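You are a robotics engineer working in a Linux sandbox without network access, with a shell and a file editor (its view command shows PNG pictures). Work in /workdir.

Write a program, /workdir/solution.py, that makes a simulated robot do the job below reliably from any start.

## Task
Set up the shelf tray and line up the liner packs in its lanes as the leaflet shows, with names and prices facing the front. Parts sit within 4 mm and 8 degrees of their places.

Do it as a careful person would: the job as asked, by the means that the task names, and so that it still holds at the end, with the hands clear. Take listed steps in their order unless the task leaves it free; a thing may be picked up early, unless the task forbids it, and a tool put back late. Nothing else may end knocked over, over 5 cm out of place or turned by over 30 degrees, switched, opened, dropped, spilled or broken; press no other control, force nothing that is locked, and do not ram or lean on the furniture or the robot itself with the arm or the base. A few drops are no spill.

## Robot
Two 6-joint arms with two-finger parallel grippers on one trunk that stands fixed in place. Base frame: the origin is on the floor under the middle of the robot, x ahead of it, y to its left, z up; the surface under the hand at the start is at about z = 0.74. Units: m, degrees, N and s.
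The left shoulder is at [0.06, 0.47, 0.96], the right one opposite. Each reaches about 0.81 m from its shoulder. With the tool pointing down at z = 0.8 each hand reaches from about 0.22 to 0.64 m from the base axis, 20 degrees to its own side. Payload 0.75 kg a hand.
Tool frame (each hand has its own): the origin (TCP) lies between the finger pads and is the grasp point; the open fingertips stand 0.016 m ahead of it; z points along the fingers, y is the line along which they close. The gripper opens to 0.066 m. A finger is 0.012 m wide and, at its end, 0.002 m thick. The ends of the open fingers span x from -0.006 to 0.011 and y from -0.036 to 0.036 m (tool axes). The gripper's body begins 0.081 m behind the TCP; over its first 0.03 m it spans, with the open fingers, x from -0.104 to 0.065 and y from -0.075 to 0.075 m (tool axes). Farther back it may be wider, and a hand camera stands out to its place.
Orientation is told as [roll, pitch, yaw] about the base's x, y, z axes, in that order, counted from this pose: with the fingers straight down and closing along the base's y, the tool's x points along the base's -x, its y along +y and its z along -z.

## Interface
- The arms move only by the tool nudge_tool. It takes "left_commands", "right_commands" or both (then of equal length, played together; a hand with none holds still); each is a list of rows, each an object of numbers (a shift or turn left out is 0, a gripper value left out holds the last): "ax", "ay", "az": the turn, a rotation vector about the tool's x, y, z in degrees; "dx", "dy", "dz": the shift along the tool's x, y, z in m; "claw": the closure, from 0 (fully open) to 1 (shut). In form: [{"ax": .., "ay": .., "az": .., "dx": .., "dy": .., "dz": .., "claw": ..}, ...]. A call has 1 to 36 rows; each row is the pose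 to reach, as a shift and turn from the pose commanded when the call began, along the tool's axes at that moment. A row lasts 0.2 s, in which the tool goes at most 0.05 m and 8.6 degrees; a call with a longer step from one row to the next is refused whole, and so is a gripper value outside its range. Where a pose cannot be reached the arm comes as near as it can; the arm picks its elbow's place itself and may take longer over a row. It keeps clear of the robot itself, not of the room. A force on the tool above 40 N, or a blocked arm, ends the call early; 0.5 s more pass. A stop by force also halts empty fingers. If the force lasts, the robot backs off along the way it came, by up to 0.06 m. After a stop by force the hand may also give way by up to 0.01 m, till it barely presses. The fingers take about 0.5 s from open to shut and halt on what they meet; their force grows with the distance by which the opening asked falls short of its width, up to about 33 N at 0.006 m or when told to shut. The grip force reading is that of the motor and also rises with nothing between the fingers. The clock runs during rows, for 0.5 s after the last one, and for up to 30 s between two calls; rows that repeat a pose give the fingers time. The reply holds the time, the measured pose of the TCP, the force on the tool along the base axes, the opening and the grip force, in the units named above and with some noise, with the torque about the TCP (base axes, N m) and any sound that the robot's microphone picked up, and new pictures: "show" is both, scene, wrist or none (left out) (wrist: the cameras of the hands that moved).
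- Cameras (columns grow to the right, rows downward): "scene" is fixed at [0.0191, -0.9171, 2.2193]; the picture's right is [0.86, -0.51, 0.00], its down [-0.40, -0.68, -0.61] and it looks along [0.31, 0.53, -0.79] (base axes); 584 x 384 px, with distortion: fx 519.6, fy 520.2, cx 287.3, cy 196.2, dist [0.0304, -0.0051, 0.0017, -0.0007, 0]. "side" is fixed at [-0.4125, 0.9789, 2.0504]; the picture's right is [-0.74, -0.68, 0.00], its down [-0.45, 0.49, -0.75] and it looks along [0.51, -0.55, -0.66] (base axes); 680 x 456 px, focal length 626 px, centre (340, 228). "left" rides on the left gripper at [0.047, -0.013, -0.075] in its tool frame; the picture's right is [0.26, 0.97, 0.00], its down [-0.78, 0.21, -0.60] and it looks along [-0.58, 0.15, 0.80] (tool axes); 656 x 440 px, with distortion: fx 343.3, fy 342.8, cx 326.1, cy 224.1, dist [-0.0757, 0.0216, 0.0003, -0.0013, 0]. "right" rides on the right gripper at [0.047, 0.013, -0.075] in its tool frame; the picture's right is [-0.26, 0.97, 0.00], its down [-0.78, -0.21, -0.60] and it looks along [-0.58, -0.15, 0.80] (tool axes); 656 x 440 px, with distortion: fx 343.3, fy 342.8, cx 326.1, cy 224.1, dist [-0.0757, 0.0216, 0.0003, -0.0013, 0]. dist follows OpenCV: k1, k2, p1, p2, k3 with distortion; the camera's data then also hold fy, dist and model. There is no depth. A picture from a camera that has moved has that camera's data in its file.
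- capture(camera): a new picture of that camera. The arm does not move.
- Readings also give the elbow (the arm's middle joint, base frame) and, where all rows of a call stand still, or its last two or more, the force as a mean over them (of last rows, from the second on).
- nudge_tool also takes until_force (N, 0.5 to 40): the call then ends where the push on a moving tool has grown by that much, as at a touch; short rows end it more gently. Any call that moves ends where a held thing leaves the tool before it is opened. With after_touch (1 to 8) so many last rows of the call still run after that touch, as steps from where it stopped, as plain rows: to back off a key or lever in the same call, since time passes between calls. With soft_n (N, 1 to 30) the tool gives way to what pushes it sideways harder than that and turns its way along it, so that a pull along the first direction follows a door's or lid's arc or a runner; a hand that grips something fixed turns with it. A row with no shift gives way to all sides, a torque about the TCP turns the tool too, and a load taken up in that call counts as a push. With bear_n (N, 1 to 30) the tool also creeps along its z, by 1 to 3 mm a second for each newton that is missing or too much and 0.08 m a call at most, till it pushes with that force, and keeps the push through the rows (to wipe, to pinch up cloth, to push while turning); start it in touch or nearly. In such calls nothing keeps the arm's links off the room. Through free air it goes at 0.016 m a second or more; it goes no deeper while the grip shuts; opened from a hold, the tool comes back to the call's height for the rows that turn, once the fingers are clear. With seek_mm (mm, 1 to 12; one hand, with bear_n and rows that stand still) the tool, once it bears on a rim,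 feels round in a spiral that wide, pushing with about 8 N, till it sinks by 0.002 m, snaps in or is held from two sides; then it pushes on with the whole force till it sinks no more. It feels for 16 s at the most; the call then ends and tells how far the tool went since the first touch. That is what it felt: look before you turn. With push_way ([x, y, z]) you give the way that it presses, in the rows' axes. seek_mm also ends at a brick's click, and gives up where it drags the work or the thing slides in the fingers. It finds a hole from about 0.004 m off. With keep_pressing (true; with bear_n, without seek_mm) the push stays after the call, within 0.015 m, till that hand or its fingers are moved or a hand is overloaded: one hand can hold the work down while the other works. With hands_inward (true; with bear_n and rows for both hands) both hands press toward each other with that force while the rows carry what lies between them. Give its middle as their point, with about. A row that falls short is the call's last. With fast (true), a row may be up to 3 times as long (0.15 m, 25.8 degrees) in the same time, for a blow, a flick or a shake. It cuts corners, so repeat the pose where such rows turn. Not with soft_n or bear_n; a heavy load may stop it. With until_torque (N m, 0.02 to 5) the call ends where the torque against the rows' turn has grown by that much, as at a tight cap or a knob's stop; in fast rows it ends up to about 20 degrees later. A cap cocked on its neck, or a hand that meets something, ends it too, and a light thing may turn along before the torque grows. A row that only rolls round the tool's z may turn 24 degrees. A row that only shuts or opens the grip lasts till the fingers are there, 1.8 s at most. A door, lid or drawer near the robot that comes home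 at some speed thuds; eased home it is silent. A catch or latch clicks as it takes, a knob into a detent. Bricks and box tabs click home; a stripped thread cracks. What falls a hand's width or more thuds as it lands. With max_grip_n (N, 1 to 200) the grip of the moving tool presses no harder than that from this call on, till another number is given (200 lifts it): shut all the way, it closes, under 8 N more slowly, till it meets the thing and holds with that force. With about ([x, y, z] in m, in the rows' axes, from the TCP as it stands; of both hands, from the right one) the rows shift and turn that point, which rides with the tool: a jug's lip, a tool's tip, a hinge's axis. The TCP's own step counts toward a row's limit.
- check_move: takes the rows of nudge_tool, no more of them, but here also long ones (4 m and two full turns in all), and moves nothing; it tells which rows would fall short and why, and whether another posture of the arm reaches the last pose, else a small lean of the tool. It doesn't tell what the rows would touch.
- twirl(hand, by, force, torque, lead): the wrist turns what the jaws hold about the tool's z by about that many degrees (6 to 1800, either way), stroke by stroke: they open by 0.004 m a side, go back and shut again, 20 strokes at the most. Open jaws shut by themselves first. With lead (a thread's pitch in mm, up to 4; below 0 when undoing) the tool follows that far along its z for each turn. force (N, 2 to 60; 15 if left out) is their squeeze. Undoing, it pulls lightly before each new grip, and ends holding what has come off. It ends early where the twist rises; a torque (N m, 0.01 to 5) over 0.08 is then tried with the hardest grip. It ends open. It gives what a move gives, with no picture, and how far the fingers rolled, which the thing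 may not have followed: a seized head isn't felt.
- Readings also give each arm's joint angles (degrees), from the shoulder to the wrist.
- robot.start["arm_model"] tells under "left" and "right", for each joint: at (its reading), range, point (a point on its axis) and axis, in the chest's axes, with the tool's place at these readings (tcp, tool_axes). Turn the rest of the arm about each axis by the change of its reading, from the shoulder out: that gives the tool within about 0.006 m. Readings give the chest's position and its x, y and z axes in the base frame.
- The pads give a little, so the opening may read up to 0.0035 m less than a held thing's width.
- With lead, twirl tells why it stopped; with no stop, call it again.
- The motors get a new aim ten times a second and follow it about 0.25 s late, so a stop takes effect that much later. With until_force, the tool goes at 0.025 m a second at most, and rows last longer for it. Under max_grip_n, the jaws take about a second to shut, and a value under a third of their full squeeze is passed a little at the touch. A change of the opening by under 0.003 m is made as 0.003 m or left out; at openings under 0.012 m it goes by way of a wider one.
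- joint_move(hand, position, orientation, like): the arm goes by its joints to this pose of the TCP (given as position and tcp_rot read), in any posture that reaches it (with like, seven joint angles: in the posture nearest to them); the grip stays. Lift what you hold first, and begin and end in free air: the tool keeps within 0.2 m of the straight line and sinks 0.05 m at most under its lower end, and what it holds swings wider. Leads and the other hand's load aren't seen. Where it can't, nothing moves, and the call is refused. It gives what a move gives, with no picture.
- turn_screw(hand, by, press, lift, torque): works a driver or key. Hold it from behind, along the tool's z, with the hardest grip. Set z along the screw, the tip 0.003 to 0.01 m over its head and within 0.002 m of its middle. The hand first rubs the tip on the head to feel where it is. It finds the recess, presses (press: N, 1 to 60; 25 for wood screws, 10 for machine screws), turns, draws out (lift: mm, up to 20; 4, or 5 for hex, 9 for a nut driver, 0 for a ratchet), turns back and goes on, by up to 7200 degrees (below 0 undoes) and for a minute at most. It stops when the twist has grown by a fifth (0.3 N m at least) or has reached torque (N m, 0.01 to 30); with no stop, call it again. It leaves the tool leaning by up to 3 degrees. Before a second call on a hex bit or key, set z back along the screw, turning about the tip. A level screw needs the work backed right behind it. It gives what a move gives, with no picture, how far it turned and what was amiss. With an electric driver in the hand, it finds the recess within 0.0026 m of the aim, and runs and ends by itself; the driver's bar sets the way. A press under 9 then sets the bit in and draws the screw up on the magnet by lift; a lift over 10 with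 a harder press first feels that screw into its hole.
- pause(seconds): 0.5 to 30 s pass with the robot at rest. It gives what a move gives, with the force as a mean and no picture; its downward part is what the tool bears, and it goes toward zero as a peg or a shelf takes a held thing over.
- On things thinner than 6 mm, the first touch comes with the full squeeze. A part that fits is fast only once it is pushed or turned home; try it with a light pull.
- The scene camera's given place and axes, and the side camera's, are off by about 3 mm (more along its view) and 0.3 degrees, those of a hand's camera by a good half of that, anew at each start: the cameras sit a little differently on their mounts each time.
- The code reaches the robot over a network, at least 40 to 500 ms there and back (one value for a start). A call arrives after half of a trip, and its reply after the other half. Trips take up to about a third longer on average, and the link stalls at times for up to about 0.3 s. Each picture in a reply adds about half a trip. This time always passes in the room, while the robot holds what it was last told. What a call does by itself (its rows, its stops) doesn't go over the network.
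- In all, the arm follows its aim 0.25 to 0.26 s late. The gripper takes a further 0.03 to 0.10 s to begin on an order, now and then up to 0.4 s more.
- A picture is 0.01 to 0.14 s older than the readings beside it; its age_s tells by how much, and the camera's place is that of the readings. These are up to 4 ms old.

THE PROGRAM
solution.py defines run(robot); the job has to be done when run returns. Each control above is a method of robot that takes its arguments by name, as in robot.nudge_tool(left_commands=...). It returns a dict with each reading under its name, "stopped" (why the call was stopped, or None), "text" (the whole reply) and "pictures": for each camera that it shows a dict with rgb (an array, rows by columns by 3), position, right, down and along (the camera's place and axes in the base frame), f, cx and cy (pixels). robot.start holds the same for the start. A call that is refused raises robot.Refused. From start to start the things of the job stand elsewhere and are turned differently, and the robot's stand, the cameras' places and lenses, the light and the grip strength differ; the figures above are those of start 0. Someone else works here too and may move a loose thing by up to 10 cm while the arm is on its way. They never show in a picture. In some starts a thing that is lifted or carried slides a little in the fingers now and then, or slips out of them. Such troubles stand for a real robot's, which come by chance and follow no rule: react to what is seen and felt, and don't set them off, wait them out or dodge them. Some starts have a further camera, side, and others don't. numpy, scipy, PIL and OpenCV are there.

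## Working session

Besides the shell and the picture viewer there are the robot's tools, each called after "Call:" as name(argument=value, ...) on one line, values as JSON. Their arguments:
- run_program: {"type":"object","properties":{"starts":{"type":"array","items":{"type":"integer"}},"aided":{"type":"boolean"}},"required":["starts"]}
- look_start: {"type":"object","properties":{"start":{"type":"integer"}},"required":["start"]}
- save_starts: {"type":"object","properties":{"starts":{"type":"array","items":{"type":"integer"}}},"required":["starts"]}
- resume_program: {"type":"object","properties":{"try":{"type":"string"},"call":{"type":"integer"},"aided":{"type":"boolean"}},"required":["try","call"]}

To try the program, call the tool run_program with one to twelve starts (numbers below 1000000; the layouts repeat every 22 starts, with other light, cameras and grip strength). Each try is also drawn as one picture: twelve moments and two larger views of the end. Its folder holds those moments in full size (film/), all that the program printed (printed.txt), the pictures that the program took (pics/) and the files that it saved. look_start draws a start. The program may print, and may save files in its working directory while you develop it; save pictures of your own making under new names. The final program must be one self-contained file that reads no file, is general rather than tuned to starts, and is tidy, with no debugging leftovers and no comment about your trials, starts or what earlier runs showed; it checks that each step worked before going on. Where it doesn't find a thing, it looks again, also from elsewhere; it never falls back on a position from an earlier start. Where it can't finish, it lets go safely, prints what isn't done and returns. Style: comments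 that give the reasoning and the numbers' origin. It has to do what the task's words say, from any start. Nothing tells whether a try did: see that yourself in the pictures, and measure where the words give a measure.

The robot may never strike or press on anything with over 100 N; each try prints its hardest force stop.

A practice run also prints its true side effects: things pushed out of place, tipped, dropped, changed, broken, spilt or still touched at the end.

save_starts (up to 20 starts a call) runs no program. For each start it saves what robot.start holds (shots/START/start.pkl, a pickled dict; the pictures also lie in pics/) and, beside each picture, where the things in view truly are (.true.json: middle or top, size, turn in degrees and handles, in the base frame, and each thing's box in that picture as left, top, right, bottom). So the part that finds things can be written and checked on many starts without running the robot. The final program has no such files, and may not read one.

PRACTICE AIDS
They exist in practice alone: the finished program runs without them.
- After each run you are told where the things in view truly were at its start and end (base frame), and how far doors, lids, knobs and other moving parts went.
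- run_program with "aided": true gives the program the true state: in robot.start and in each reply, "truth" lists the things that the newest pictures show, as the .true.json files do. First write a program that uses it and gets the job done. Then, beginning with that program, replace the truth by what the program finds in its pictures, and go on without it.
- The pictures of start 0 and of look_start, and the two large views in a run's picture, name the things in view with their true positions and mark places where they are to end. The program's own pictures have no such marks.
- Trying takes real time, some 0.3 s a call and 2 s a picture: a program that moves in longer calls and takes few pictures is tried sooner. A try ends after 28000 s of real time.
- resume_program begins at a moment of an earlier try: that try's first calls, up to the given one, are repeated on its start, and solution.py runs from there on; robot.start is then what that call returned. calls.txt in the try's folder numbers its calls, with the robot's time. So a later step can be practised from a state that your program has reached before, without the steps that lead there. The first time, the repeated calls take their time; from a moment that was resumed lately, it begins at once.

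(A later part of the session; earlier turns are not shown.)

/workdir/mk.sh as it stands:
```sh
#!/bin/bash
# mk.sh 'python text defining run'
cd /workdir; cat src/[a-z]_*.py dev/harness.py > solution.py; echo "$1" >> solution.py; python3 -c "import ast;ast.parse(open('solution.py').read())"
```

```bash
cd /workdir && grep -v "fit tray ok" runs/016_start0/printed.txt | head -90 | cut -c1-140; grep -E "pick |measure|!!" runs/016_start0/printed.txt | tail -42 | cut -c1-120
```

```text
[238] pick R divider[579,-104,748,0] tip [-36.8   0.   22. ] tilt 30 lean -0 cam 0.5
[250]  put at [8.  0.  5.5] tip [-36.1  -0.   22.5] tilt 30 lean 0 cam 0.5
[262] DONE divider [ 0.9 -0.2  1.2 -1.4 -0.   0. ] t 747.4
[262] pick R divider[579,-204,748,0] tip [ 0.  0. 22.] tilt 12 lean -0 cam 0.2
[275]  put at [  7.9 -88.4   5.5] tip [-0.   0.  22.1] tilt 12 lean 0 cam 0.2
[285] DONE divider [ 0.9 -0.2  1.1  3.6  0.1 -0. ] t 802.1
[285] pick L plain pack[544,326,749,-90] tip [ 0.  0. 49.] tilt 18 lean -0 cam 0.3
[289]    measure l True plain pack[544,326,749,-90]  true-est [ 9.1 -5.9 -0.4] yaw -90.0 tilt 0
[292]       line l z 78 miss [-0.2 -1.8  1.3] [-0.2  0.1  0. ] F [-8.9, 2.6, -2.9]
[293]       line l z 78 miss [-0.5  0.8  0.2] [0.3 0.2 0. ] F [-4.3, 2.0, -2.1]
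[294]       line l z 78 miss [ 1.5 -0.6  0.7] [-0.1 -0.4  0.2] F [4.0, -1.3, -1.9]
[295]       line l z 78 miss [-0.4 -0.3 -0.3] [-0.   0.1  0.2] F [11.1, -2.1, -0.2]
[296]       line l z 50 miss [ 0.1 -1.1 -0.1] [-0.2  0.  -0.1] F [8.1, -1.5, -1.5]
[297]       line l z 50 miss [-0.2  0.2 -0.2] [ 0.  -0.1 -0.3] F [1.3, -0.9, -1.6]
[299]       line l z 70 miss [1.5 0.7 0.3] [ 0.3 -0.3  0.2] F [16.6, -1.9, 0.0]
[300]       line l z 135 miss [-0.5  0.1  0.2] [-0.1  0.2 -0.1] F [-14.1, 2.5, -5.3]
[300]   picked True gap 48.6
[301]    measure l True plain pack[546,324,835,-89] held true-est [ 9.2 -4.  -2.8] yaw -90.0 tilt 0
[301]  put at [97.  44.2  5.5] tip [-0.9  0.3 48.2] tilt 16 lean -0 cam 0.3
[306]    measure l True plain pack[518,102,838,-90] held true-est [10.3 -4.4 -0.3] yaw -91.0 tilt 2
[307]       line l z 121 miss [0.4 0.4 0.2] [ 0.2  0.  -0.1] F [-16.2, 11.2, -5.5]
[308]       line l z 72 miss [-0.2  0.2 -0.1] [ 0.2  0.2 -0.2] F [-15.8, 10.1, -2.1]
[309]    measure l True plain pack[516,101,770,-91] held true-est [12.  -4.4  1.6] yaw -91.0 tilt 3
[310]       line l z 74 miss [-0.2 -0.4 -1.6] [-0.   0.1 -0.2] F [1.1, -0.8, -1.9]
[311]       line l z 74 miss [ 1.2 -1.   0.8] [-0.2 -0.3  0.1] F [3.0, -2.3, -1.7]
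[312]       line l z 74 miss [ 1.  -1.3  1.2] [-0.3 -0.2  0.1] F [5.0, -4.0, -1.6]
[313]       line l z 74 miss [-1.7  1.  -1.3] [ 0.2  0.4 -0.1] F [-4.1, 2.4, -1.4]
[314]       line l z 74 miss [ 2.5 -2.1  3. ] [-0.5 -0.5 -0. ] F [11.0, -7.8, -1.4]
[315]       line l z 55 miss [1.5 0.2 2.1] [-0.2 -0.5  0.1] F [-7.0, 5.8, -1.5]
[317]       line l z 72 miss [ 1.1 -1.   0.5] [-0.2 -0.1  0.1] F [6.2, -5.1, -1.9]
[318]       line l z 143 miss [ 0.4 -0.4  0.8] [-0.1 -0.1 -0. ] F [5.5, -4.3, -1.3]
[320]    measure l True plain pack[525,101,753,-90]  true-est [ 8.9 -5.6  1.1] yaw -90.0 tilt 0
[320] pick L plain pack[525,101,753,-90] tip [ 0.  0. 49.] tilt 24 lean -0 cam 0.4
[323]    measure l True plain pack[525,101,753,-90]  true-est [ 8.7 -5.9  1.4] yaw -90.0 tilt 0
[326]       line l z 82 miss [0.4 0.2 0.5] [-0.1  0.   0.3] F [-7.9, 4.5, -3.1]
[327]       line l z 54 miss [ 9.1 -1.4 21.6] [-1.5 -2.2  0.3] F [1.4, -0.1, 10.1]
[328]       line l z 54 miss [ 8.8 -1.8 21.7] [-1.4 -2.2  0.3] F [3.2, 0.3, 9.6]
[329]       line l z 54 miss [ 7.9 -1.9 21.9] [-1.4 -2.1  0. ] F [0.8, 1.9, 8.5]
[330]       line l z 54 miss [ 6.9 -2.4 22.5] [-1.5 -1.8  0.2] F [-18.9, 12.2, 7.1]
[331]       line l z 54 miss [ 6.9 -2.6 22.5] [-1.5 -1.9  0.2] F [-19.2, 13.2, 8.1]
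[333]       line l z 139 miss [-0.6 -0.5 -0.5] [0.3 0.1 0. ] F [-3.2, 3.0, -1.6]
[333]   picked False gap 66.1
[333] pick L plain pack[525,101,753,-90] tip [ 0.  0. 49.] tilt 24 lean -0 cam 0.4
[335]    measure l True plain pack[525,101,753,-90]  true-est [ 8.8 -5.7  2. ] yaw -90.0 tilt 0
[338]       line l z 82 miss [-1.5  1.4 -4.1] [ 0.1  0.4 -0. ] F [-9.3, 5.9, -3.0]
[339]       line l z 82 miss [ 0.3 -1.3  1. ] [-0.1 -0.2  0. ] F [-3.9, 1.2, -0.7]
[340]       line l z 82 miss [0.5 0.2 1.2] [-0.1 -0.  -0. ] F [-6.7, 4.2, -1.5]
[341]       line l z 54 miss [-2.2 -0.1 -5.4] [ 0.4  0.3 -0.1] F [2.0, -0.8, -3.6]
[342]       line l z 54 miss [-0.4 -0.1  0.4] [-0.   0.1  0. ] F [4.2, -3.3, -1.6]
[344]       line l z 75 miss [-0.9  0.3 -2.9] [ 0.1  0.2 -0.3] F [18.1, -11.1, -0.8]
[345]       line l z 139 miss [-1.6 -0.3 -2.4] [ 0.4  0.1 -0.1] F [-9.2, 4.6, -5.0]
[345]   picked True gap 51.3
[346]    measure l True plain pack[517,101,834,-90] held true-est [13.  -5.3  2.2] yaw -90.0 tilt 1
[346]  put at [97.  44.2  5.5] tip [-0.9  3.4 51.8] tilt 24 lean -7 cam 0.4
[350]    measure l True plain pack[509,102,834,-90] held true-est [16.5 -5.4  4.3] yaw -90.0 tilt 6
[351]       line l z 126 miss [-0.9 -0.1 -2. ] [ 0.   0.2 -0.1] F [7.6, -5.4, -0.5]
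[352]       line l z 77 miss [-1.   1.6 -3.8] [ 0.4  0.2 -0. ] F [5.2, -2.8, -2.3]
[353]    measure l True plain pack[518,99,769,-90] held true-est [16.3 -4.2  4.4] yaw -90.0 tilt 15
[354]       line l z 76 miss [-0.5  0.5 -3.4] [0.2 0.1 0. ] F [15.5, -10.5, -2.3]
[355]       line l z 76 miss [0.1 0.5 0.2] [ 0.1 -0.1 -0.1] F [-1.1, 1.0, -1.7]
[356]       line l z 57 miss [-0.5 -1.   2.6] [-0.2 -0.  -0.1] F [-3.0, 1.5, 0.8]
[358]       line l z 75 miss [1.2 0.2 1.2] [ 0.  -0.2  0.2] F [9.3, -6.1, -0.2]
[359]       line l z 146 miss [ 0.3 -0.   1.5] [ 0.1 -0.2 -0.1] F [9.0, -5.1, 1.5]
[361]    measure l True plain pack[525,100,754,-91]  true-est [ 9.5 -5.7  0.6] yaw -91.0 tilt 0
[361] pick L plain pack[525,100,754,-91] tip [ 0.  0. 49.] tilt 24 lean -0 cam 0.4
[364]    measure l True plain pack[526,100,754,-92]  true-est [ 9.4 -5.5  0.8] yaw -91.0 tilt 0
[367]       line l z 83 miss [-0.7  0.6 -1. ] [0.1 0.2 0.3] F [-13.4, 8.5, -3.2]
[368]       line l z 55 miss [-0.1  0.5  0.4] [0.2 0.2 0.2] F [-16.3, 9.7, -1.9]
[370]       line l z 76 miss [ 0.3 -0.1 -3. ] [-0.   0.   0.1] F [21.3, -12.8, -1.3]
[371]       line l z 140 miss [ 1.  -0.5  1.5] [-0.2 -0.2  0.1] F [14.4, -7.7, 0.6]
[371]   picked True gap 48.6
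[372]    measure l True plain pack[528,101,840,-91] held true-est [ 8.3 -6.1 -0.9] yaw -90.0 tilt 1
[372]  put at [97.  44.2  5.5] tip [ 0.1  0.3 49.3] tilt 25 lean -1 cam 0.4
[376]    measure l True plain pack[518,100,837,-90] held true-est [ 9.8 -5.3  0.1] yaw -90.0 tilt 1
[377]       line l z 121 miss [ 0.4 -0.5  3.8] [-0.1 -0.3 -0. ] F [-7.3, 5.3, -1.8]
[378]       line l z 72 miss [-2.   2.  -5.6] [0.6 0.5 0.1] F [-12.7, 8.2, -5.3]
[379]    measure l True plain pack[513,99,764,-90] held true-est [12.4 -4.1  1.7] yaw -90.0 tilt 1
[380]       line l z 74 miss [ 1.5 -0.2 -0.7] [-0.  -0.2  0.3] F [17.1, -10.6, -0.1]
[381]       line l z 74 miss [ 0.  -0.1 -0.5] [-0.  -0.  -0.1] F [-2.3, 1.1, -2.7]
[382]       line l z 55 miss [-0.  -0.9  2.3] [-0.3  0.1  0. ] F [3.6, -2.4, 1.1]
[384]       line l z 73 miss [ 0.3 -0.5  0.8] [-0.  -0.1 -0. ] F [-1.4, 0.1, -1.2]
[385]       line l z 143 miss [-0.1 -0.2 -0.4] [-0. -0. -0.] F [4.5, -2.9, -0.7]
[387]    measure l True plain pack[524,101,754,-92]  true-est [ 8.7 -5.7  0.6] yaw -92.0 tilt 0
[387] pick L plain pack[524,101,754,-92] tip [ 0.  0. 49.] tilt 24 lean -0 cam 0.4
[390]    measure l True plain pack[524,101,754,-92]  true-est [ 8.5 -5.5  0.7] yaw -92.0 tilt 0
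[393]       line l z 83 miss [-0.7  0.9 -1.7] [ 0.   0.3 -0. ] F [-13.4, 8.6, -3.2]
[394]       line l z 83 miss [-0.9 -1.1  0.4] [-0.2  0.2 -0.1] F [-8.9, 5.8, -1.1]
[395]       line l z 83 miss [0.4 0.7 0.7] [ 0.   0.1 -0. ] F [5.8, -3.5, -1.1]
[396]       line l z 55 miss [-1.6 -0.1 -1.2] [-0.   0.4  0.1] F [-15.7, 9.8, -2.5]
[397]       line l z 55 miss [-0.1 -0.2  0.1] [-0.1 -0.   0.1] F [4.2, -2.7, -1.7]
[262] pick R divider[579,-204,748,0] tip [ 0.  0. 22.] tilt 12 lean -0 cam 0.2
[285] pick L plain pack[544,326,749,-90] tip [ 0.  0. 49.] tilt 18 lean -0 cam 0.3
[289]    measure l True plain pack[544,326,749,-90]  true-est [ 9.1 -5.9 -0.4] yaw -90.0 tilt 0
[301]    measure l True plain pack[546,324,835,-89] held true-est [ 9.2 -4.  -2.8] yaw -90.0 tilt 0
[306]    measure l True plain pack[518,102,838,-90] held true-est [10.3 -4.4 -0.3] yaw -91.0 tilt 2
[309]    measure l True plain pack[516,101,770,-91] held true-est [12.  -4.4  1.6] yaw -91.0 tilt 3
[320]    measure l True plain pack[525,101,753,-90]  true-est [ 8.9 -5.6  1.1] yaw -90.0 tilt 0
[320] pick L plain pack[525,101,753,-90] tip [ 0.  0. 49.] tilt 24 lean -0 cam 0.4
[323]    measure l True plain pack[525,101,753,-90]  true-est [ 8.7 -5.9  1.4] yaw -90.0 tilt 0
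[333] pick L plain pack[525,101,753,-90] tip [ 0.  0. 49.] tilt 24 lean -0 cam 0.4
[335]    measure l True plain pack[525,101,753,-90]  true-est [ 8.8 -5.7  2. ] yaw -90.0 tilt 0
[346]    measure l True plain pack[517,101,834,-90] held true-est [13.  -5.3  2.2] yaw -90.0 tilt 1
[350]    measure l True plain pack[509,102,834,-90] held true-est [16.5 -5.4  4.3] yaw -90.0 tilt 6
[353]    measure l True plain pack[518,99,769,-90] held true-est [16.3 -4.2  4.4] yaw -90.0 tilt 15
[361]    measure l True plain pack[525,100,754,-91]  true-est [ 9.5 -5.7  0.6] yaw -91.0 tilt 0
[361] pick L plain pack[525,100,754,-91] tip [ 0.  0. 49.] tilt 24 lean -0 cam 0.4
[364]    measure l True plain pack[526,100,754,-92]  true-est [ 9.4 -5.5  0.8] yaw -91.0 tilt 0
[372]    measure l True plain pack[528,101,840,-91] held true-est [ 8.3 -6.1 -0.9] yaw -90.0 tilt 1
[376]    measure l True plain pack[518,100,837,-90] held true-est [ 9.8 -5.3  0.1] yaw -90.0 tilt 1
[379]    measure l True plain pack[513,99,764,-90] held true-est [12.4 -4.1  1.7] yaw -90.0 tilt 1
[387]    measure l True plain pack[524,101,754,-92]  true-est [ 8.7 -5.7  0.6] yaw -92.0 tilt 0
[387] pick L plain pack[524,101,754,-92] tip [ 0.  0. 49.] tilt 24 lean -0 cam 0.4
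[390]    measure l True plain pack[524,101,754,-92]  true-est [ 8.5 -5.5  0.7] yaw -92.0 tilt 0
[401]    measure l True plain pack[527,99,840,-92] held true-est [ 9.7 -4.9 -0.9] yaw -92.0 tilt 0
[405]    measure l True plain pack[518,101,837,-90] held true-est [10.9 -5.1 -0.2] yaw -90.0 tilt 1
[408]    measure l True plain pack[515,100,768,-90] held true-est [12.7 -4.6  1.5] yaw -90.0 tilt 3
[415]    measure l True plain pack[525,99,754,-89]  true-est [ 8.1 -5.3  0.5] yaw -89.0 tilt 0
[415] pick L plain pack[525,99,754,-89] tip [ 0.  0. 49.] tilt 24 lean -0 cam 0.4
[418]    measure l True plain pack[525,99,754,-89]  true-est [ 8.3 -5.3  0.5] yaw -89.0 tilt 0
[428]    measure l True plain pack[527,97,839,-89] held true-est [ 9.5 -4.7 -0. ] yaw -89.0 tilt 0
[432]    measure l True plain pack[518,101,840,-90] held true-est [10.6 -4.7  0.1] yaw -90.0 tilt 1
[435]    measure l True plain pack[516,99,768,-90] held true-est [12.6 -4.3  1.9] yaw -90.0 tilt 4
[442]    measure l True plain pack[523,100,754,-90]  true-est [ 8.6 -5.1  0.7] yaw -90.0 tilt 0
[442] pick L plain pack[523,100,754,-90] tip [ 0.  0. 49.] tilt 24 lean -0 cam 0.4
[445]    measure l True plain pack[523,100,754,-90]  true-est [ 8.7 -5.2  0.7] yaw -90.0 tilt 0
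[453]    measure l True plain pack[524,99,841,-90] held true-est [10.2 -5.3 -0.1] yaw -91.0 tilt 0
[457]    measure l True plain pack[518,102,839,-90] held true-est [11.3 -5.8  1. ] yaw -90.0 tilt 2
[460]    measure l True plain pack[516,98,767,-90] held true-est [14.3 -4.4  3.4] yaw -90.0 tilt 6
[471]    measure l True plain pack[523,101,754,-90]  true-est [ 8.6 -5.7  0.6] yaw -90.0 tilt 0
[471] pick L plain pack[523,101,754,-90] tip [ 0.  0. 49.] tilt 24 lean -0 cam 0.4
[474]    measure l True plain pack[523,101,754,-90]  true-est [ 8.4 -5.7  0.7] yaw -90.0 tilt 0
  !! call 482 stopped: stopped in row 6 (left hand): the held thing left the tool; the commanded pose is now the measure
```

View /workdir/runs/016_start0/film.png

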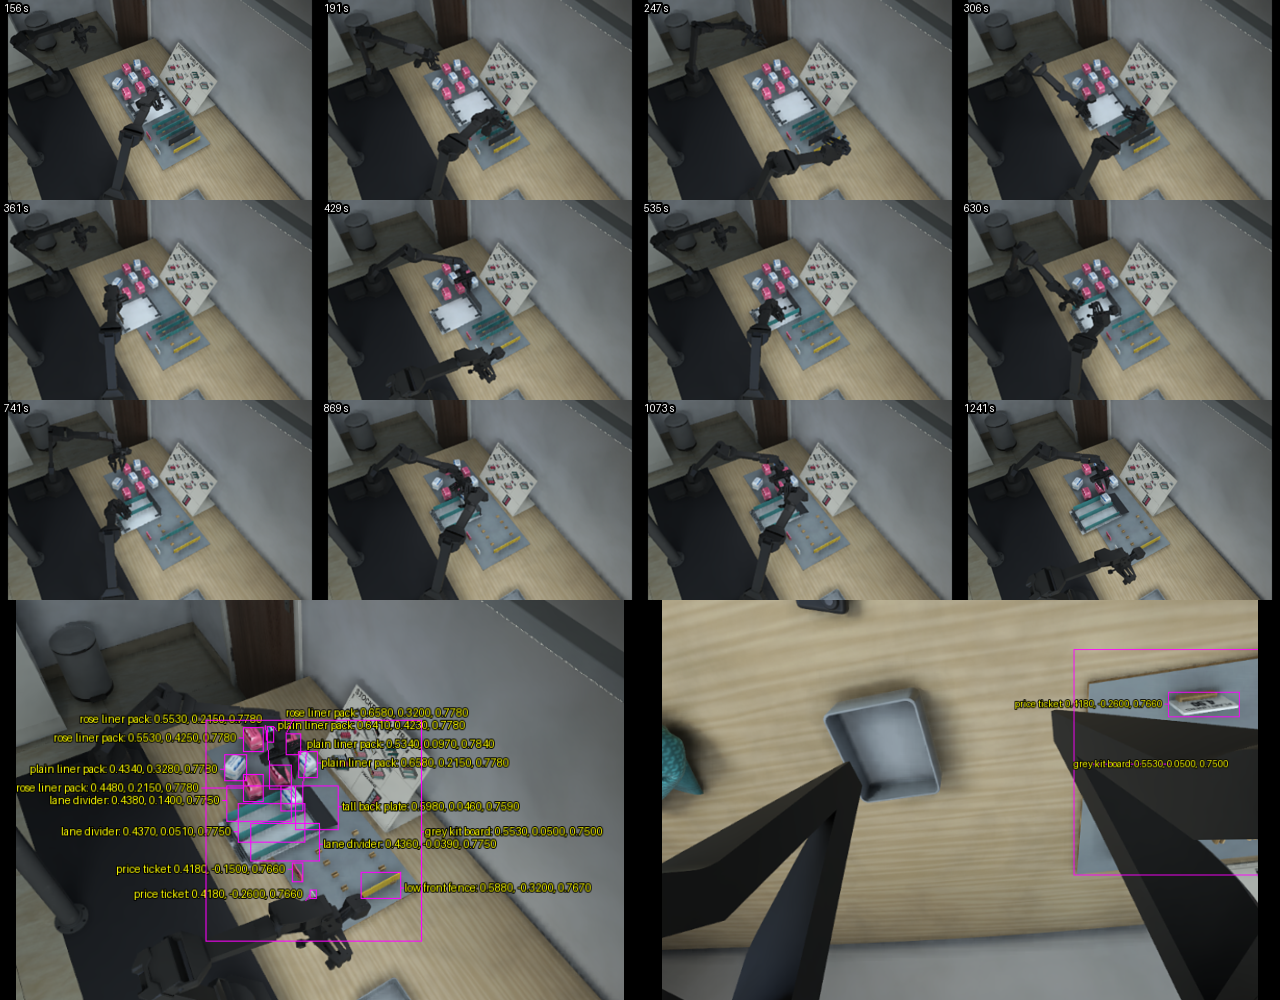

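```bash
cd /workdir && ./mk.sh '
def main(r):
    job=restore(r,"016_start0",285); arm=job.arms[0]; job.park(arm.other); arm.open(OPEN)
    part=min((p for p in job.parts if p.is_pack),key=lambda p:np.linalg.norm(p.T[:2,3]-(.44,.22)))
    def tr(tag):
        v=arm.view(); c=apply(part.world(),part.height/2*Z); t=min((t for t in r.last["truth"] if "pack" in t["name"]),key=lambda t:np.linalg.norm(t["centre"]-c))
        print("   ",tag,"gap",round(arm.gap/MM,1),"F",r.last["left_grasp_force"],"true-tip",(t["centre"]-apply(arm.tool.T,TIP))/MM,"tilt",t["tilt"],"yaw",t["yaw"]); return t
    for z,F in ((49,15),(49,5),(46,15),(43,15),(43,6),(40,15),(35,15),(28,15)):
        G=grip((0,0,z*MM),0)
        if arm.strain(part.world()@G)>3: G=grip((0,0,z*MM),0,0,180)
        job.travel(arm,arm.joints(shift(z=.05)@part.world()@G)); job.measure(arm.view(),arm,part,ON_MAT*4)
        T=part.world()@G; arm.settle(T,TIP[None],.6*MM,pace=8*MM); print("z",z,"F",F,"miss",arm.miss(T,TIP)/MM)
        arm.shut(F); t=tr("shut")
        arm.line(shift(z=.012)@T,learn=False); tr("up")
        for k in range(3): arm.line(shift(0,.02,.012)@T); arm.line(shift(0,0,.012)@T)
        r.pause(seconds=20); tr("later")
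        arm.line(T,learn=False); arm.open(OPEN); arm.line(shift(z=.05)@T)
    print(t)
def run(robot): dev_run(robot,main,replay="016_start0",n=0)'
```

```text
(no output)
```

Call:
resume_program(try="016_start0", call=285, aided=true)

```text
start 0: the program ran to its end; ended at 1258 s after 160 calls; force stops 0; side effects: none; picture: runs/017_start0/film.png
truly, at the start (base frame, m): lane divider middle [0.588, -0.11, 0.769], turned -90.0 degrees; lane divider middle [0.588, -0.16, 0.769], turned -90.0 degrees; lane divider middle [0.588, -0.21, 0.769], turned -90.0 degrees; tall back plate middle [0.588, -0.263, 0.783], turned 0.0 degrees; low front fence middle [0.588, -0.32, 0.767], turned 0.0 degrees; plain liner pack middle [0.641, 0.423, 0.778], turned -109.0 degrees; plain liner pack middle [0.658, 0.215, 0.778], turned -86.0 degrees; plain liner pack middle [0.553, 0.32, 0.778], turned -90.0 degrees; plain liner pack middle [0.434, 0.328, 0.778], turned 33.0 degrees; price ticket middle [0.418, -0.26, 0.766], turned -90.0 degrees; rose liner pack middle [0.658, 0.32, 0.778], turned -96.0 degrees; rose liner pack middle [0.553, 0.425, 0.778], turned -92.0 degrees; rose liner pack middle [0.553, 0.215, 0.778], turned -91.0 degrees; rose liner pack middle [0.448, 0.215, 0.778], turned -96.0 degrees; price ticket middle [0.418, -0.15, 0.766], turned -90.0 degrees; shelf tray middle [0.55, 0.05, 0.757], turned -90.0 degrees
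truly, at the end (base frame, m): lane divider middle [0.439, 0.051, 0.775], turned -90.0 degrees; lane divider middle [0.438, 0.139, 0.775], turned -90.0 degrees; lane divider middle [0.438, -0.038, 0.775], turned -90.0 degrees; tall back plate middle [0.569, 0.051, 0.789], turned 90.0 degrees; low front fence middle [0.588, -0.32, 0.767], turned 0.0 degrees; plain liner pack middle [0.641, 0.423, 0.778], turned -109.0 degrees; plain liner pack middle [0.658, 0.215, 0.778], turned -86.0 degrees; plain liner pack middle [0.553, 0.32, 0.778], turned -90.0 degrees; plain liner pack middle [0.434, 0.328, 0.778], turned 33.0 degrees; price ticket middle [0.418, -0.26, 0.766], turned -90.0 degrees; rose liner pack middle [0.658, 0.32, 0.778], turned -96.0 degrees; rose liner pack middle [0.553, 0.425, 0.778], turned -92.0 degrees; rose liner pack middle [0.553, 0.215, 0.778], turned -91.0 degrees; rose liner pack middle [0.447, 0.207, 0.778], turned -96.0 degrees; price ticket middle [0.418, -0.15, 0.766], turned -90.0 degrees; shelf tray middle [0.43, 0.05, 0.757], turned -90.0 degrees
-96]  true-est [10.8 -5.9  0.6] yaw -96.0 tilt 0
z 49 F 5 miss [ 0.6  0.  -0.2]
    shut gap 48.6 F 6.8 true-tip [  9.5  -9.7 -19. ] tilt 0 yaw -96.0
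    up gap 48.6 F 8.2 true-tip [  9.2  -9.6 -19.2] tilt 0 yaw -96.0
    later gap 48.6 F 7.7 true-tip [  9.2  -9.2 -18.9] tilt 0 yaw -96.0
[330]    measure l False rose pack[437,220,748,-96]  true-est [ 9.8 -6.9  0.6] yaw -96.0 tilt 0
z 46 F 15 miss [ 0.6 -0.1  0.1]
    shut gap 48.6 F 13.1 true-tip [  9.1  -9.8 -16.1] tilt 0 yaw -96.0
    up gap 48.6 F 12.6 true-tip [  8.5  -9.9 -16.9] tilt 0 yaw -96.0
    later gap 48.6 F 12.7 true-tip [  9.2  -9.9 -16.5] tilt 0 yaw -96.0
[349]    measure l False rose pack[437,220,748,-96]  true-est [12.8 -8.9  0.6] yaw -97.0 tilt 0
z 43 F 15 miss [0.2 0.  0.5]
    shut gap 49.0 F 16.0 true-tip [  8.3 -11.5 -14. ] tilt 0 yaw -96.0
    up gap 49.0 F 16.2 true-tip [  9.1 -11.3 -14.7] tilt 0 yaw -96.0
    later gap 49.0 F 16.7 true-tip [  9.1 -11.8 -13.7] tilt 0 yaw -96.0
[367]    measure l False rose pack[437,220,748,-96]  true-est [10.8 -8.9  0.6] yaw -96.0 tilt 0
z 43 F 6 miss [-0.2 -0.1  0.3]
    shut gap 49.4 F 4.4 true-tip [  8.2 -12.2 -13.5] tilt 0 yaw -96.0
    up gap 49.4 F 4.7 true-tip [  9.  -11.9 -13.5] tilt 0 yaw -96.0
    later gap 49.4 F 4.8 true-tip [  8.5 -11.9 -13.6] tilt 0 yaw -96.0
[387]    measure l False rose pack[437,220,748,-96]  true-est [ 8.8 -8.9  0.6] yaw -97.0 tilt 0
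z 40 F 15 miss [ 0.5 -0.1  0.4]
    shut gap 49.0 F 15.7 true-tip [  8.  -12.4 -10.5] tilt 0 yaw -96.0
    up gap 49.0 F 15.6 true-tip [  8.5 -13.2 -11. ] tilt 0 yaw -96.0
    later gap 49.0 F 16.0 true-tip [  8.1 -12.9 -10.3] tilt 0 yaw -97.0
[407]    measure l False rose pack[437,220,748,-96]  true-est [10.8 -9.9  0.6] yaw -96.0 tilt 0
z 35 F 15 miss [-0.4  0.4  0.4]
    shut gap 49.4 F 12.5 true-tip [  8.3 -14.1  -5.7] tilt 0 yaw -96.0
    up gap 49.4 F 12.3 true-tip [  8.1 -13.7  -5.9] tilt 0 yaw -96.0
    later gap 49.4 F 12.5 true-tip [  8.  -13.2  -5.9] tilt 0 yaw -96.0
[429]    measure l False rose pack[437,220,748,-96]  true-est [  8.8 -11.9   0.6] yaw -96.0 tilt 0
z 28 F 15 miss [ 0.5 -0.2  0.8]
    shut gap 49.8 F 12.6 true-tip [  8.4 -15.2   0.9] tilt 0 yaw -96.0
    up gap 49.8 F 13.3 true-tip [  8.6 -15.8   0.8] tilt 0 yaw -96.0
    later gap 49.8 F 12.7 true-tip [  8.9 -15.   -0. ] tilt 0 yaw -96.0
{'name': 'rose liner pack', 'centre': [0.446, 0.208, 0.778], 'size': [0.073, 0.051, 0.059], 'yaw': -96.0, 'tilt': 0, 'foot_top_z': [0.748, 0.807]}
calls 445 time 1257.5 cpu 3
```

```bash
cd /workdir && ls && wc -l src/*.py && cat mk.sh && cat dev/harness.py
```

```text
crop.py
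dev
lst.py
lst2.py
mk.sh
mont.py
old
pics
runs
shots
solution.py
src
start0
v
   69 src/a_geo.py
  125 src/b_shape.py
  123 src/c_models.py
  278 src/d_fit.py
  128 src/e_find.py
  251 src/f_arm.py
  555 src/g_job.py
 1529 total
#!/bin/bash
# mk.sh 'python text defining run'
cd /workdir; cat src/[a-z]_*.py dev/harness.py > solution.py; echo "$1" >> solution.py; python3 -c "import ast;ast.parse(open('solution.py').read())"


# ================================================================ dev harness
import pickle, time, os, glob, traceback
np.set_printoptions(precision=1, suppress=True, linewidth=200)
def mmdeg(x): return np.r_[np.asarray(x)[:3]/MM,np.asarray(x)[3:]/DEG]
class EndOfLog(BaseException): pass
class Logged:
    """Wraps the robot: replays the first calls from a log, records the rest."""
    def __init__(s, robot, replay=None, n=0):
        s.robot=robot; s.log=[]; s.old=[]; s.Refused=robot.Refused if robot else type('Refused',(Exception,),{})
        if replay:
            d=pickle.load(open(f'/workdir/runs/{replay}/log.pkl','rb')); s.start=s.thaw(d[0][2]); s.old=d[1:n+1]; s.log=[d[0]]
        else:
            s.start=robot.start; s.log=[('start',{},s.freeze(robot.start))]
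        s.last=s.start
    def freeze(s,r):
        return dict(r,text=r.get('text','')[-700:] if r.get('stopped') or 'sound' in r.get('text','') else '',pictures={k:dict(p,rgb=cv2.imencode('.png',np.asarray(p['rgb']))[1]) for k,p in r.get('pictures',{}).items()})
    def thaw(s,r): return dict(r,pictures={k:dict(p,rgb=cv2.imdecode(p['rgb'],1)) for k,p in r['pictures'].items()})
    def __getattr__(s,name):
        def call(**kw):
            k=len(s.log)-1
            if k<len(s.old):
                n0,kw0,r=s.old[k]
                if n0!=name or set(kw0)!=set(kw) or any(len(kw0[a])!=len(kw[a]) for a in kw if a.endswith('commands')): print('REPLAY DIVERGES at',k+1,n0,name); raise EndOfLog
                s.log.append(s.old[k]); r=s.thaw(r); s.last=dict(s.last,**r); return r
            if s.robot is None: raise EndOfLog
            r=getattr(s.robot,name)(**kw); s.log.append((name,kw,s.freeze(r))); s.last=dict(s.last,**r)
            if r.get('stopped'): print(f'  !! call {k+1} stopped:',r['stopped'])
            for line in r['text'].split('\n'):
                if 'sound' in line or 'short' in line or 'reach' in line: print(f'  !! call {k+1}:',line[:200])
            return r
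        return call
DEV=dict(robot=None,quiet=0,draw=None)
def ncall(): return len(DEV['robot'].log)-1
def say(*a):
    if ncall()>=DEV['quiet']: print(f'[{ncall()}]',*a,flush=True)
def brief(a):
    if isinstance(a,Arm): return a.name[0].upper()
    if isinstance(a,(Part,Place)): return a.kind+str(np.r_[a.world()[:3,3]/MM,yaw_of(a.world())].round().astype(int).tolist()).replace(' ','')
    return None
def spy(cls,name,after=None,before=None):
    f=getattr(cls,name)
    def g(self,*a,**k):
        if before: before(self,*a,**k)
        r=f(self,*a,**k)
        if after: after(r,self,*a,**k)
        return r
    setattr(cls,name,g)
def truth_of(part):
    c=apply(part.world(),part.height/2*Z); T=[t for t in DEV['robot'].last.get('truth',[]) if part.kind.split()[-1] in t['name']]
    if not T: return ''
    t=min(T,key=lambda t:np.linalg.norm(t['centre']-c)); return f"true-est {(t['centre']-c)/MM} yaw {t['yaw']} tilt {t['tilt']}"
def fit_done(r,self,view,things,scene,frame,prior,least=.6):
    what=things[0].kind if isinstance(things[0],Part) else 'tray' if len(things)==1 else 'fingers'
    say(f'    fit {what} {"ok" if self.good else "BAD"} {self.share:.2f} n={self.count} moved',mmdeg(self.moved),'sd',mmdeg(np.sqrt(np.diag(self.covariance)))) if DEV.get('fits') or (not self.good and DEV.get('bad')) else None
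    if DEV['draw'] and ncall()>=DEV['quiet']: DEV['draw'](view,self,what)
spy(Fit,'__init__',fit_done)
spy(Job,'locate_tray',lambda r,s: say('tray at',s.tray.T[:2,3]/MM,yaw_of(s.tray.T)))
spy(Job,'calibrate',lambda r,s,a: say('calibrated',a.name,a.errors[:6],a.errors[6:9]/MM,'mount',mmdeg(difference(camera_mount(a.side),a.mount))))
spy(Job,'survey',lambda r,s,*a,**k: say('survey ->',len(s.parts),'missing',s.missing(KINDS)))
spy(Job,'drag_tray',lambda r,s,goal,*a,**k: say('tray off goal by',mmdeg(difference(goal,s.tray.T))))
spy(Job,'measure',lambda r,s,v,arm,p,prior: say('   measure',arm.name[0],r,brief(p),'held' if p.parent in[a.tool for a in s.arms] else '',truth_of(p)) if DEV.get('more') or not r else None)
def grip_text(G): return f'tip {apply(G,TIP)/MM} tilt {np.degrees(np.arctan2(G[0,2],-G[2,2])):.0f} lean {np.degrees(np.arcsin(G[2,1])):.0f} cam {G[2,0]:.1f}'
spy(Job,'pick',before=lambda s,arm,p,G: say('pick',brief(arm),brief(p),grip_text(G)),after=lambda r,s,arm,p,G: say('  picked',r,'gap',round(arm.gap/MM,1)) if DEV.get('more') or not r else None)
spy(Job,'put',before=lambda s,arm,p,g: say(' put at',(inv(s.tray.T)@g)[:3,3]/MM,grip_text(inv(p.T))))
spy(Job,'fill',lambda r,s,pl: say('DONE',pl.kind,mmdeg(pl.offset(pl.part)),'t',DEV['robot'].last['time']))
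spy(Arm,'line',lambda r,s,T,*a,**k: say('      line',s.name[0],'z %.0f'%((apply(T,TIP)[2]-MAT_TOP)/MM),'miss',s.miss(T,TIP)/MM,rotvec(s.tool.T[:3,:3]@T[:3,:3].T)/DEG,'F',DEV['robot'].last[s.name+'_force']) if DEV.get('lines') else None)
def dev_run(robot,main,replay=None,n=0,**opts):
    DEV.update(opts); DEV['robot']=r=Logged(robot,replay,n); DEV['quiet']=opts.get('quiet',n); t0=time.process_time()
    try: main(r)
    except EndOfLog: print('end of log')
    except Exception: traceback.print_exc(file=__import__('sys').stdout)
    finally:
        print('calls',ncall(),'time',r.last['time'],'cpu',round(time.process_time()-t0))
        if robot: pickle.dump(r.log,open('log.pkl','wb'))
def save_cal(job): pickle.dump([(a.errors,a.doubt,a.mount) for a in job.arms]+[job.home],open('cal.pkl','wb'))
def save_fit(view,fit,what):
    im=(255*(np.clip(view.rgb[...,::-1],0,255)/255.)**0.7).astype('uint8').copy(); o=fit.outline
    T=fit.frame.T; fit.frame.T=fit.start@step(fit.moved)
    if len(o.thing):
        m=o.misfit() if hasattr(o,'edge') and len(o.edge)==len(o.thing) else None
        for i,p in enumerate(view.project(o.points())):
            c=(0,255,255) if m is None else ((0,255,0) if abs(m[i])<1.2 and o.clarity[i]>0.3 else (0,0,255))
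            cv2.circle(im,tuple(np.round(p*16).astype(int)),14,c,-1,cv2.LINE_AA,4)
    fit.frame.T=T; cv2.putText(im,f'{what} {fit.share:.2f} {fit.count}',(5,40),0,.7,(0,255,255),2)
    DEV['nfit']=DEV.get('nfit',0)+1; os.makedirs('fits',exist_ok=True); cv2.imwrite(f'fits/{ncall():04d}_{DEV["nfit"]:03d}_{what.replace(" ","")}.jpg',im)
ARM_STATE='errors doubt mount bias drag claw command command_known q gap'.split()
def checkpoint(job):
    if any(a.held for a in job.arms): return
    d=dict(arms=[{k:getattr(a,k) for k in ARM_STATE} for a in job.arms],tray=job.tray.T,mat=job.mat.world(),home=job.home,
           parts=[(p.kind,p.world(),p.parent is job.tray,p.shape is SHAPES[p.kind,True]) for p in job.parts],
           places=[job.parts.index(p.part) if p.part else None for p in job.places])
    os.makedirs('states',exist_ok=True); pickle.dump(d,open(f'states/{ncall()}.pkl','wb'))
def restore(r,run,n):
    """The job as it stood after call n of a try."""
    job=Job(r); d=pickle.load(open(f'/workdir/runs/{run}/states/{n}.pkl','rb'))
    r.log=pickle.load(open(f'/workdir/runs/{run}/log.pkl','rb'))[:n+1]
    for a,s in zip(job.arms,d['arms']): a.__dict__.update(s); a.tool.T=a.pose_at(a.q)
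    job.tray.T,job.home=d['tray'],d['home']; job.mat.put(d['mat'])
    for kind,T,inside,standing in d['parts']:
        p=Part(kind,T,standing); p.put(T,job.tray if inside else None); job.parts.append(p)
    for p,k in zip(job.places,d['places']): p.part=None if k is None else job.parts[k]
    return job
for _n in ('fill','pull_tray','push_tray','prepare'): spy(Job,_n,lambda r,s,*a: checkpoint(s))
```

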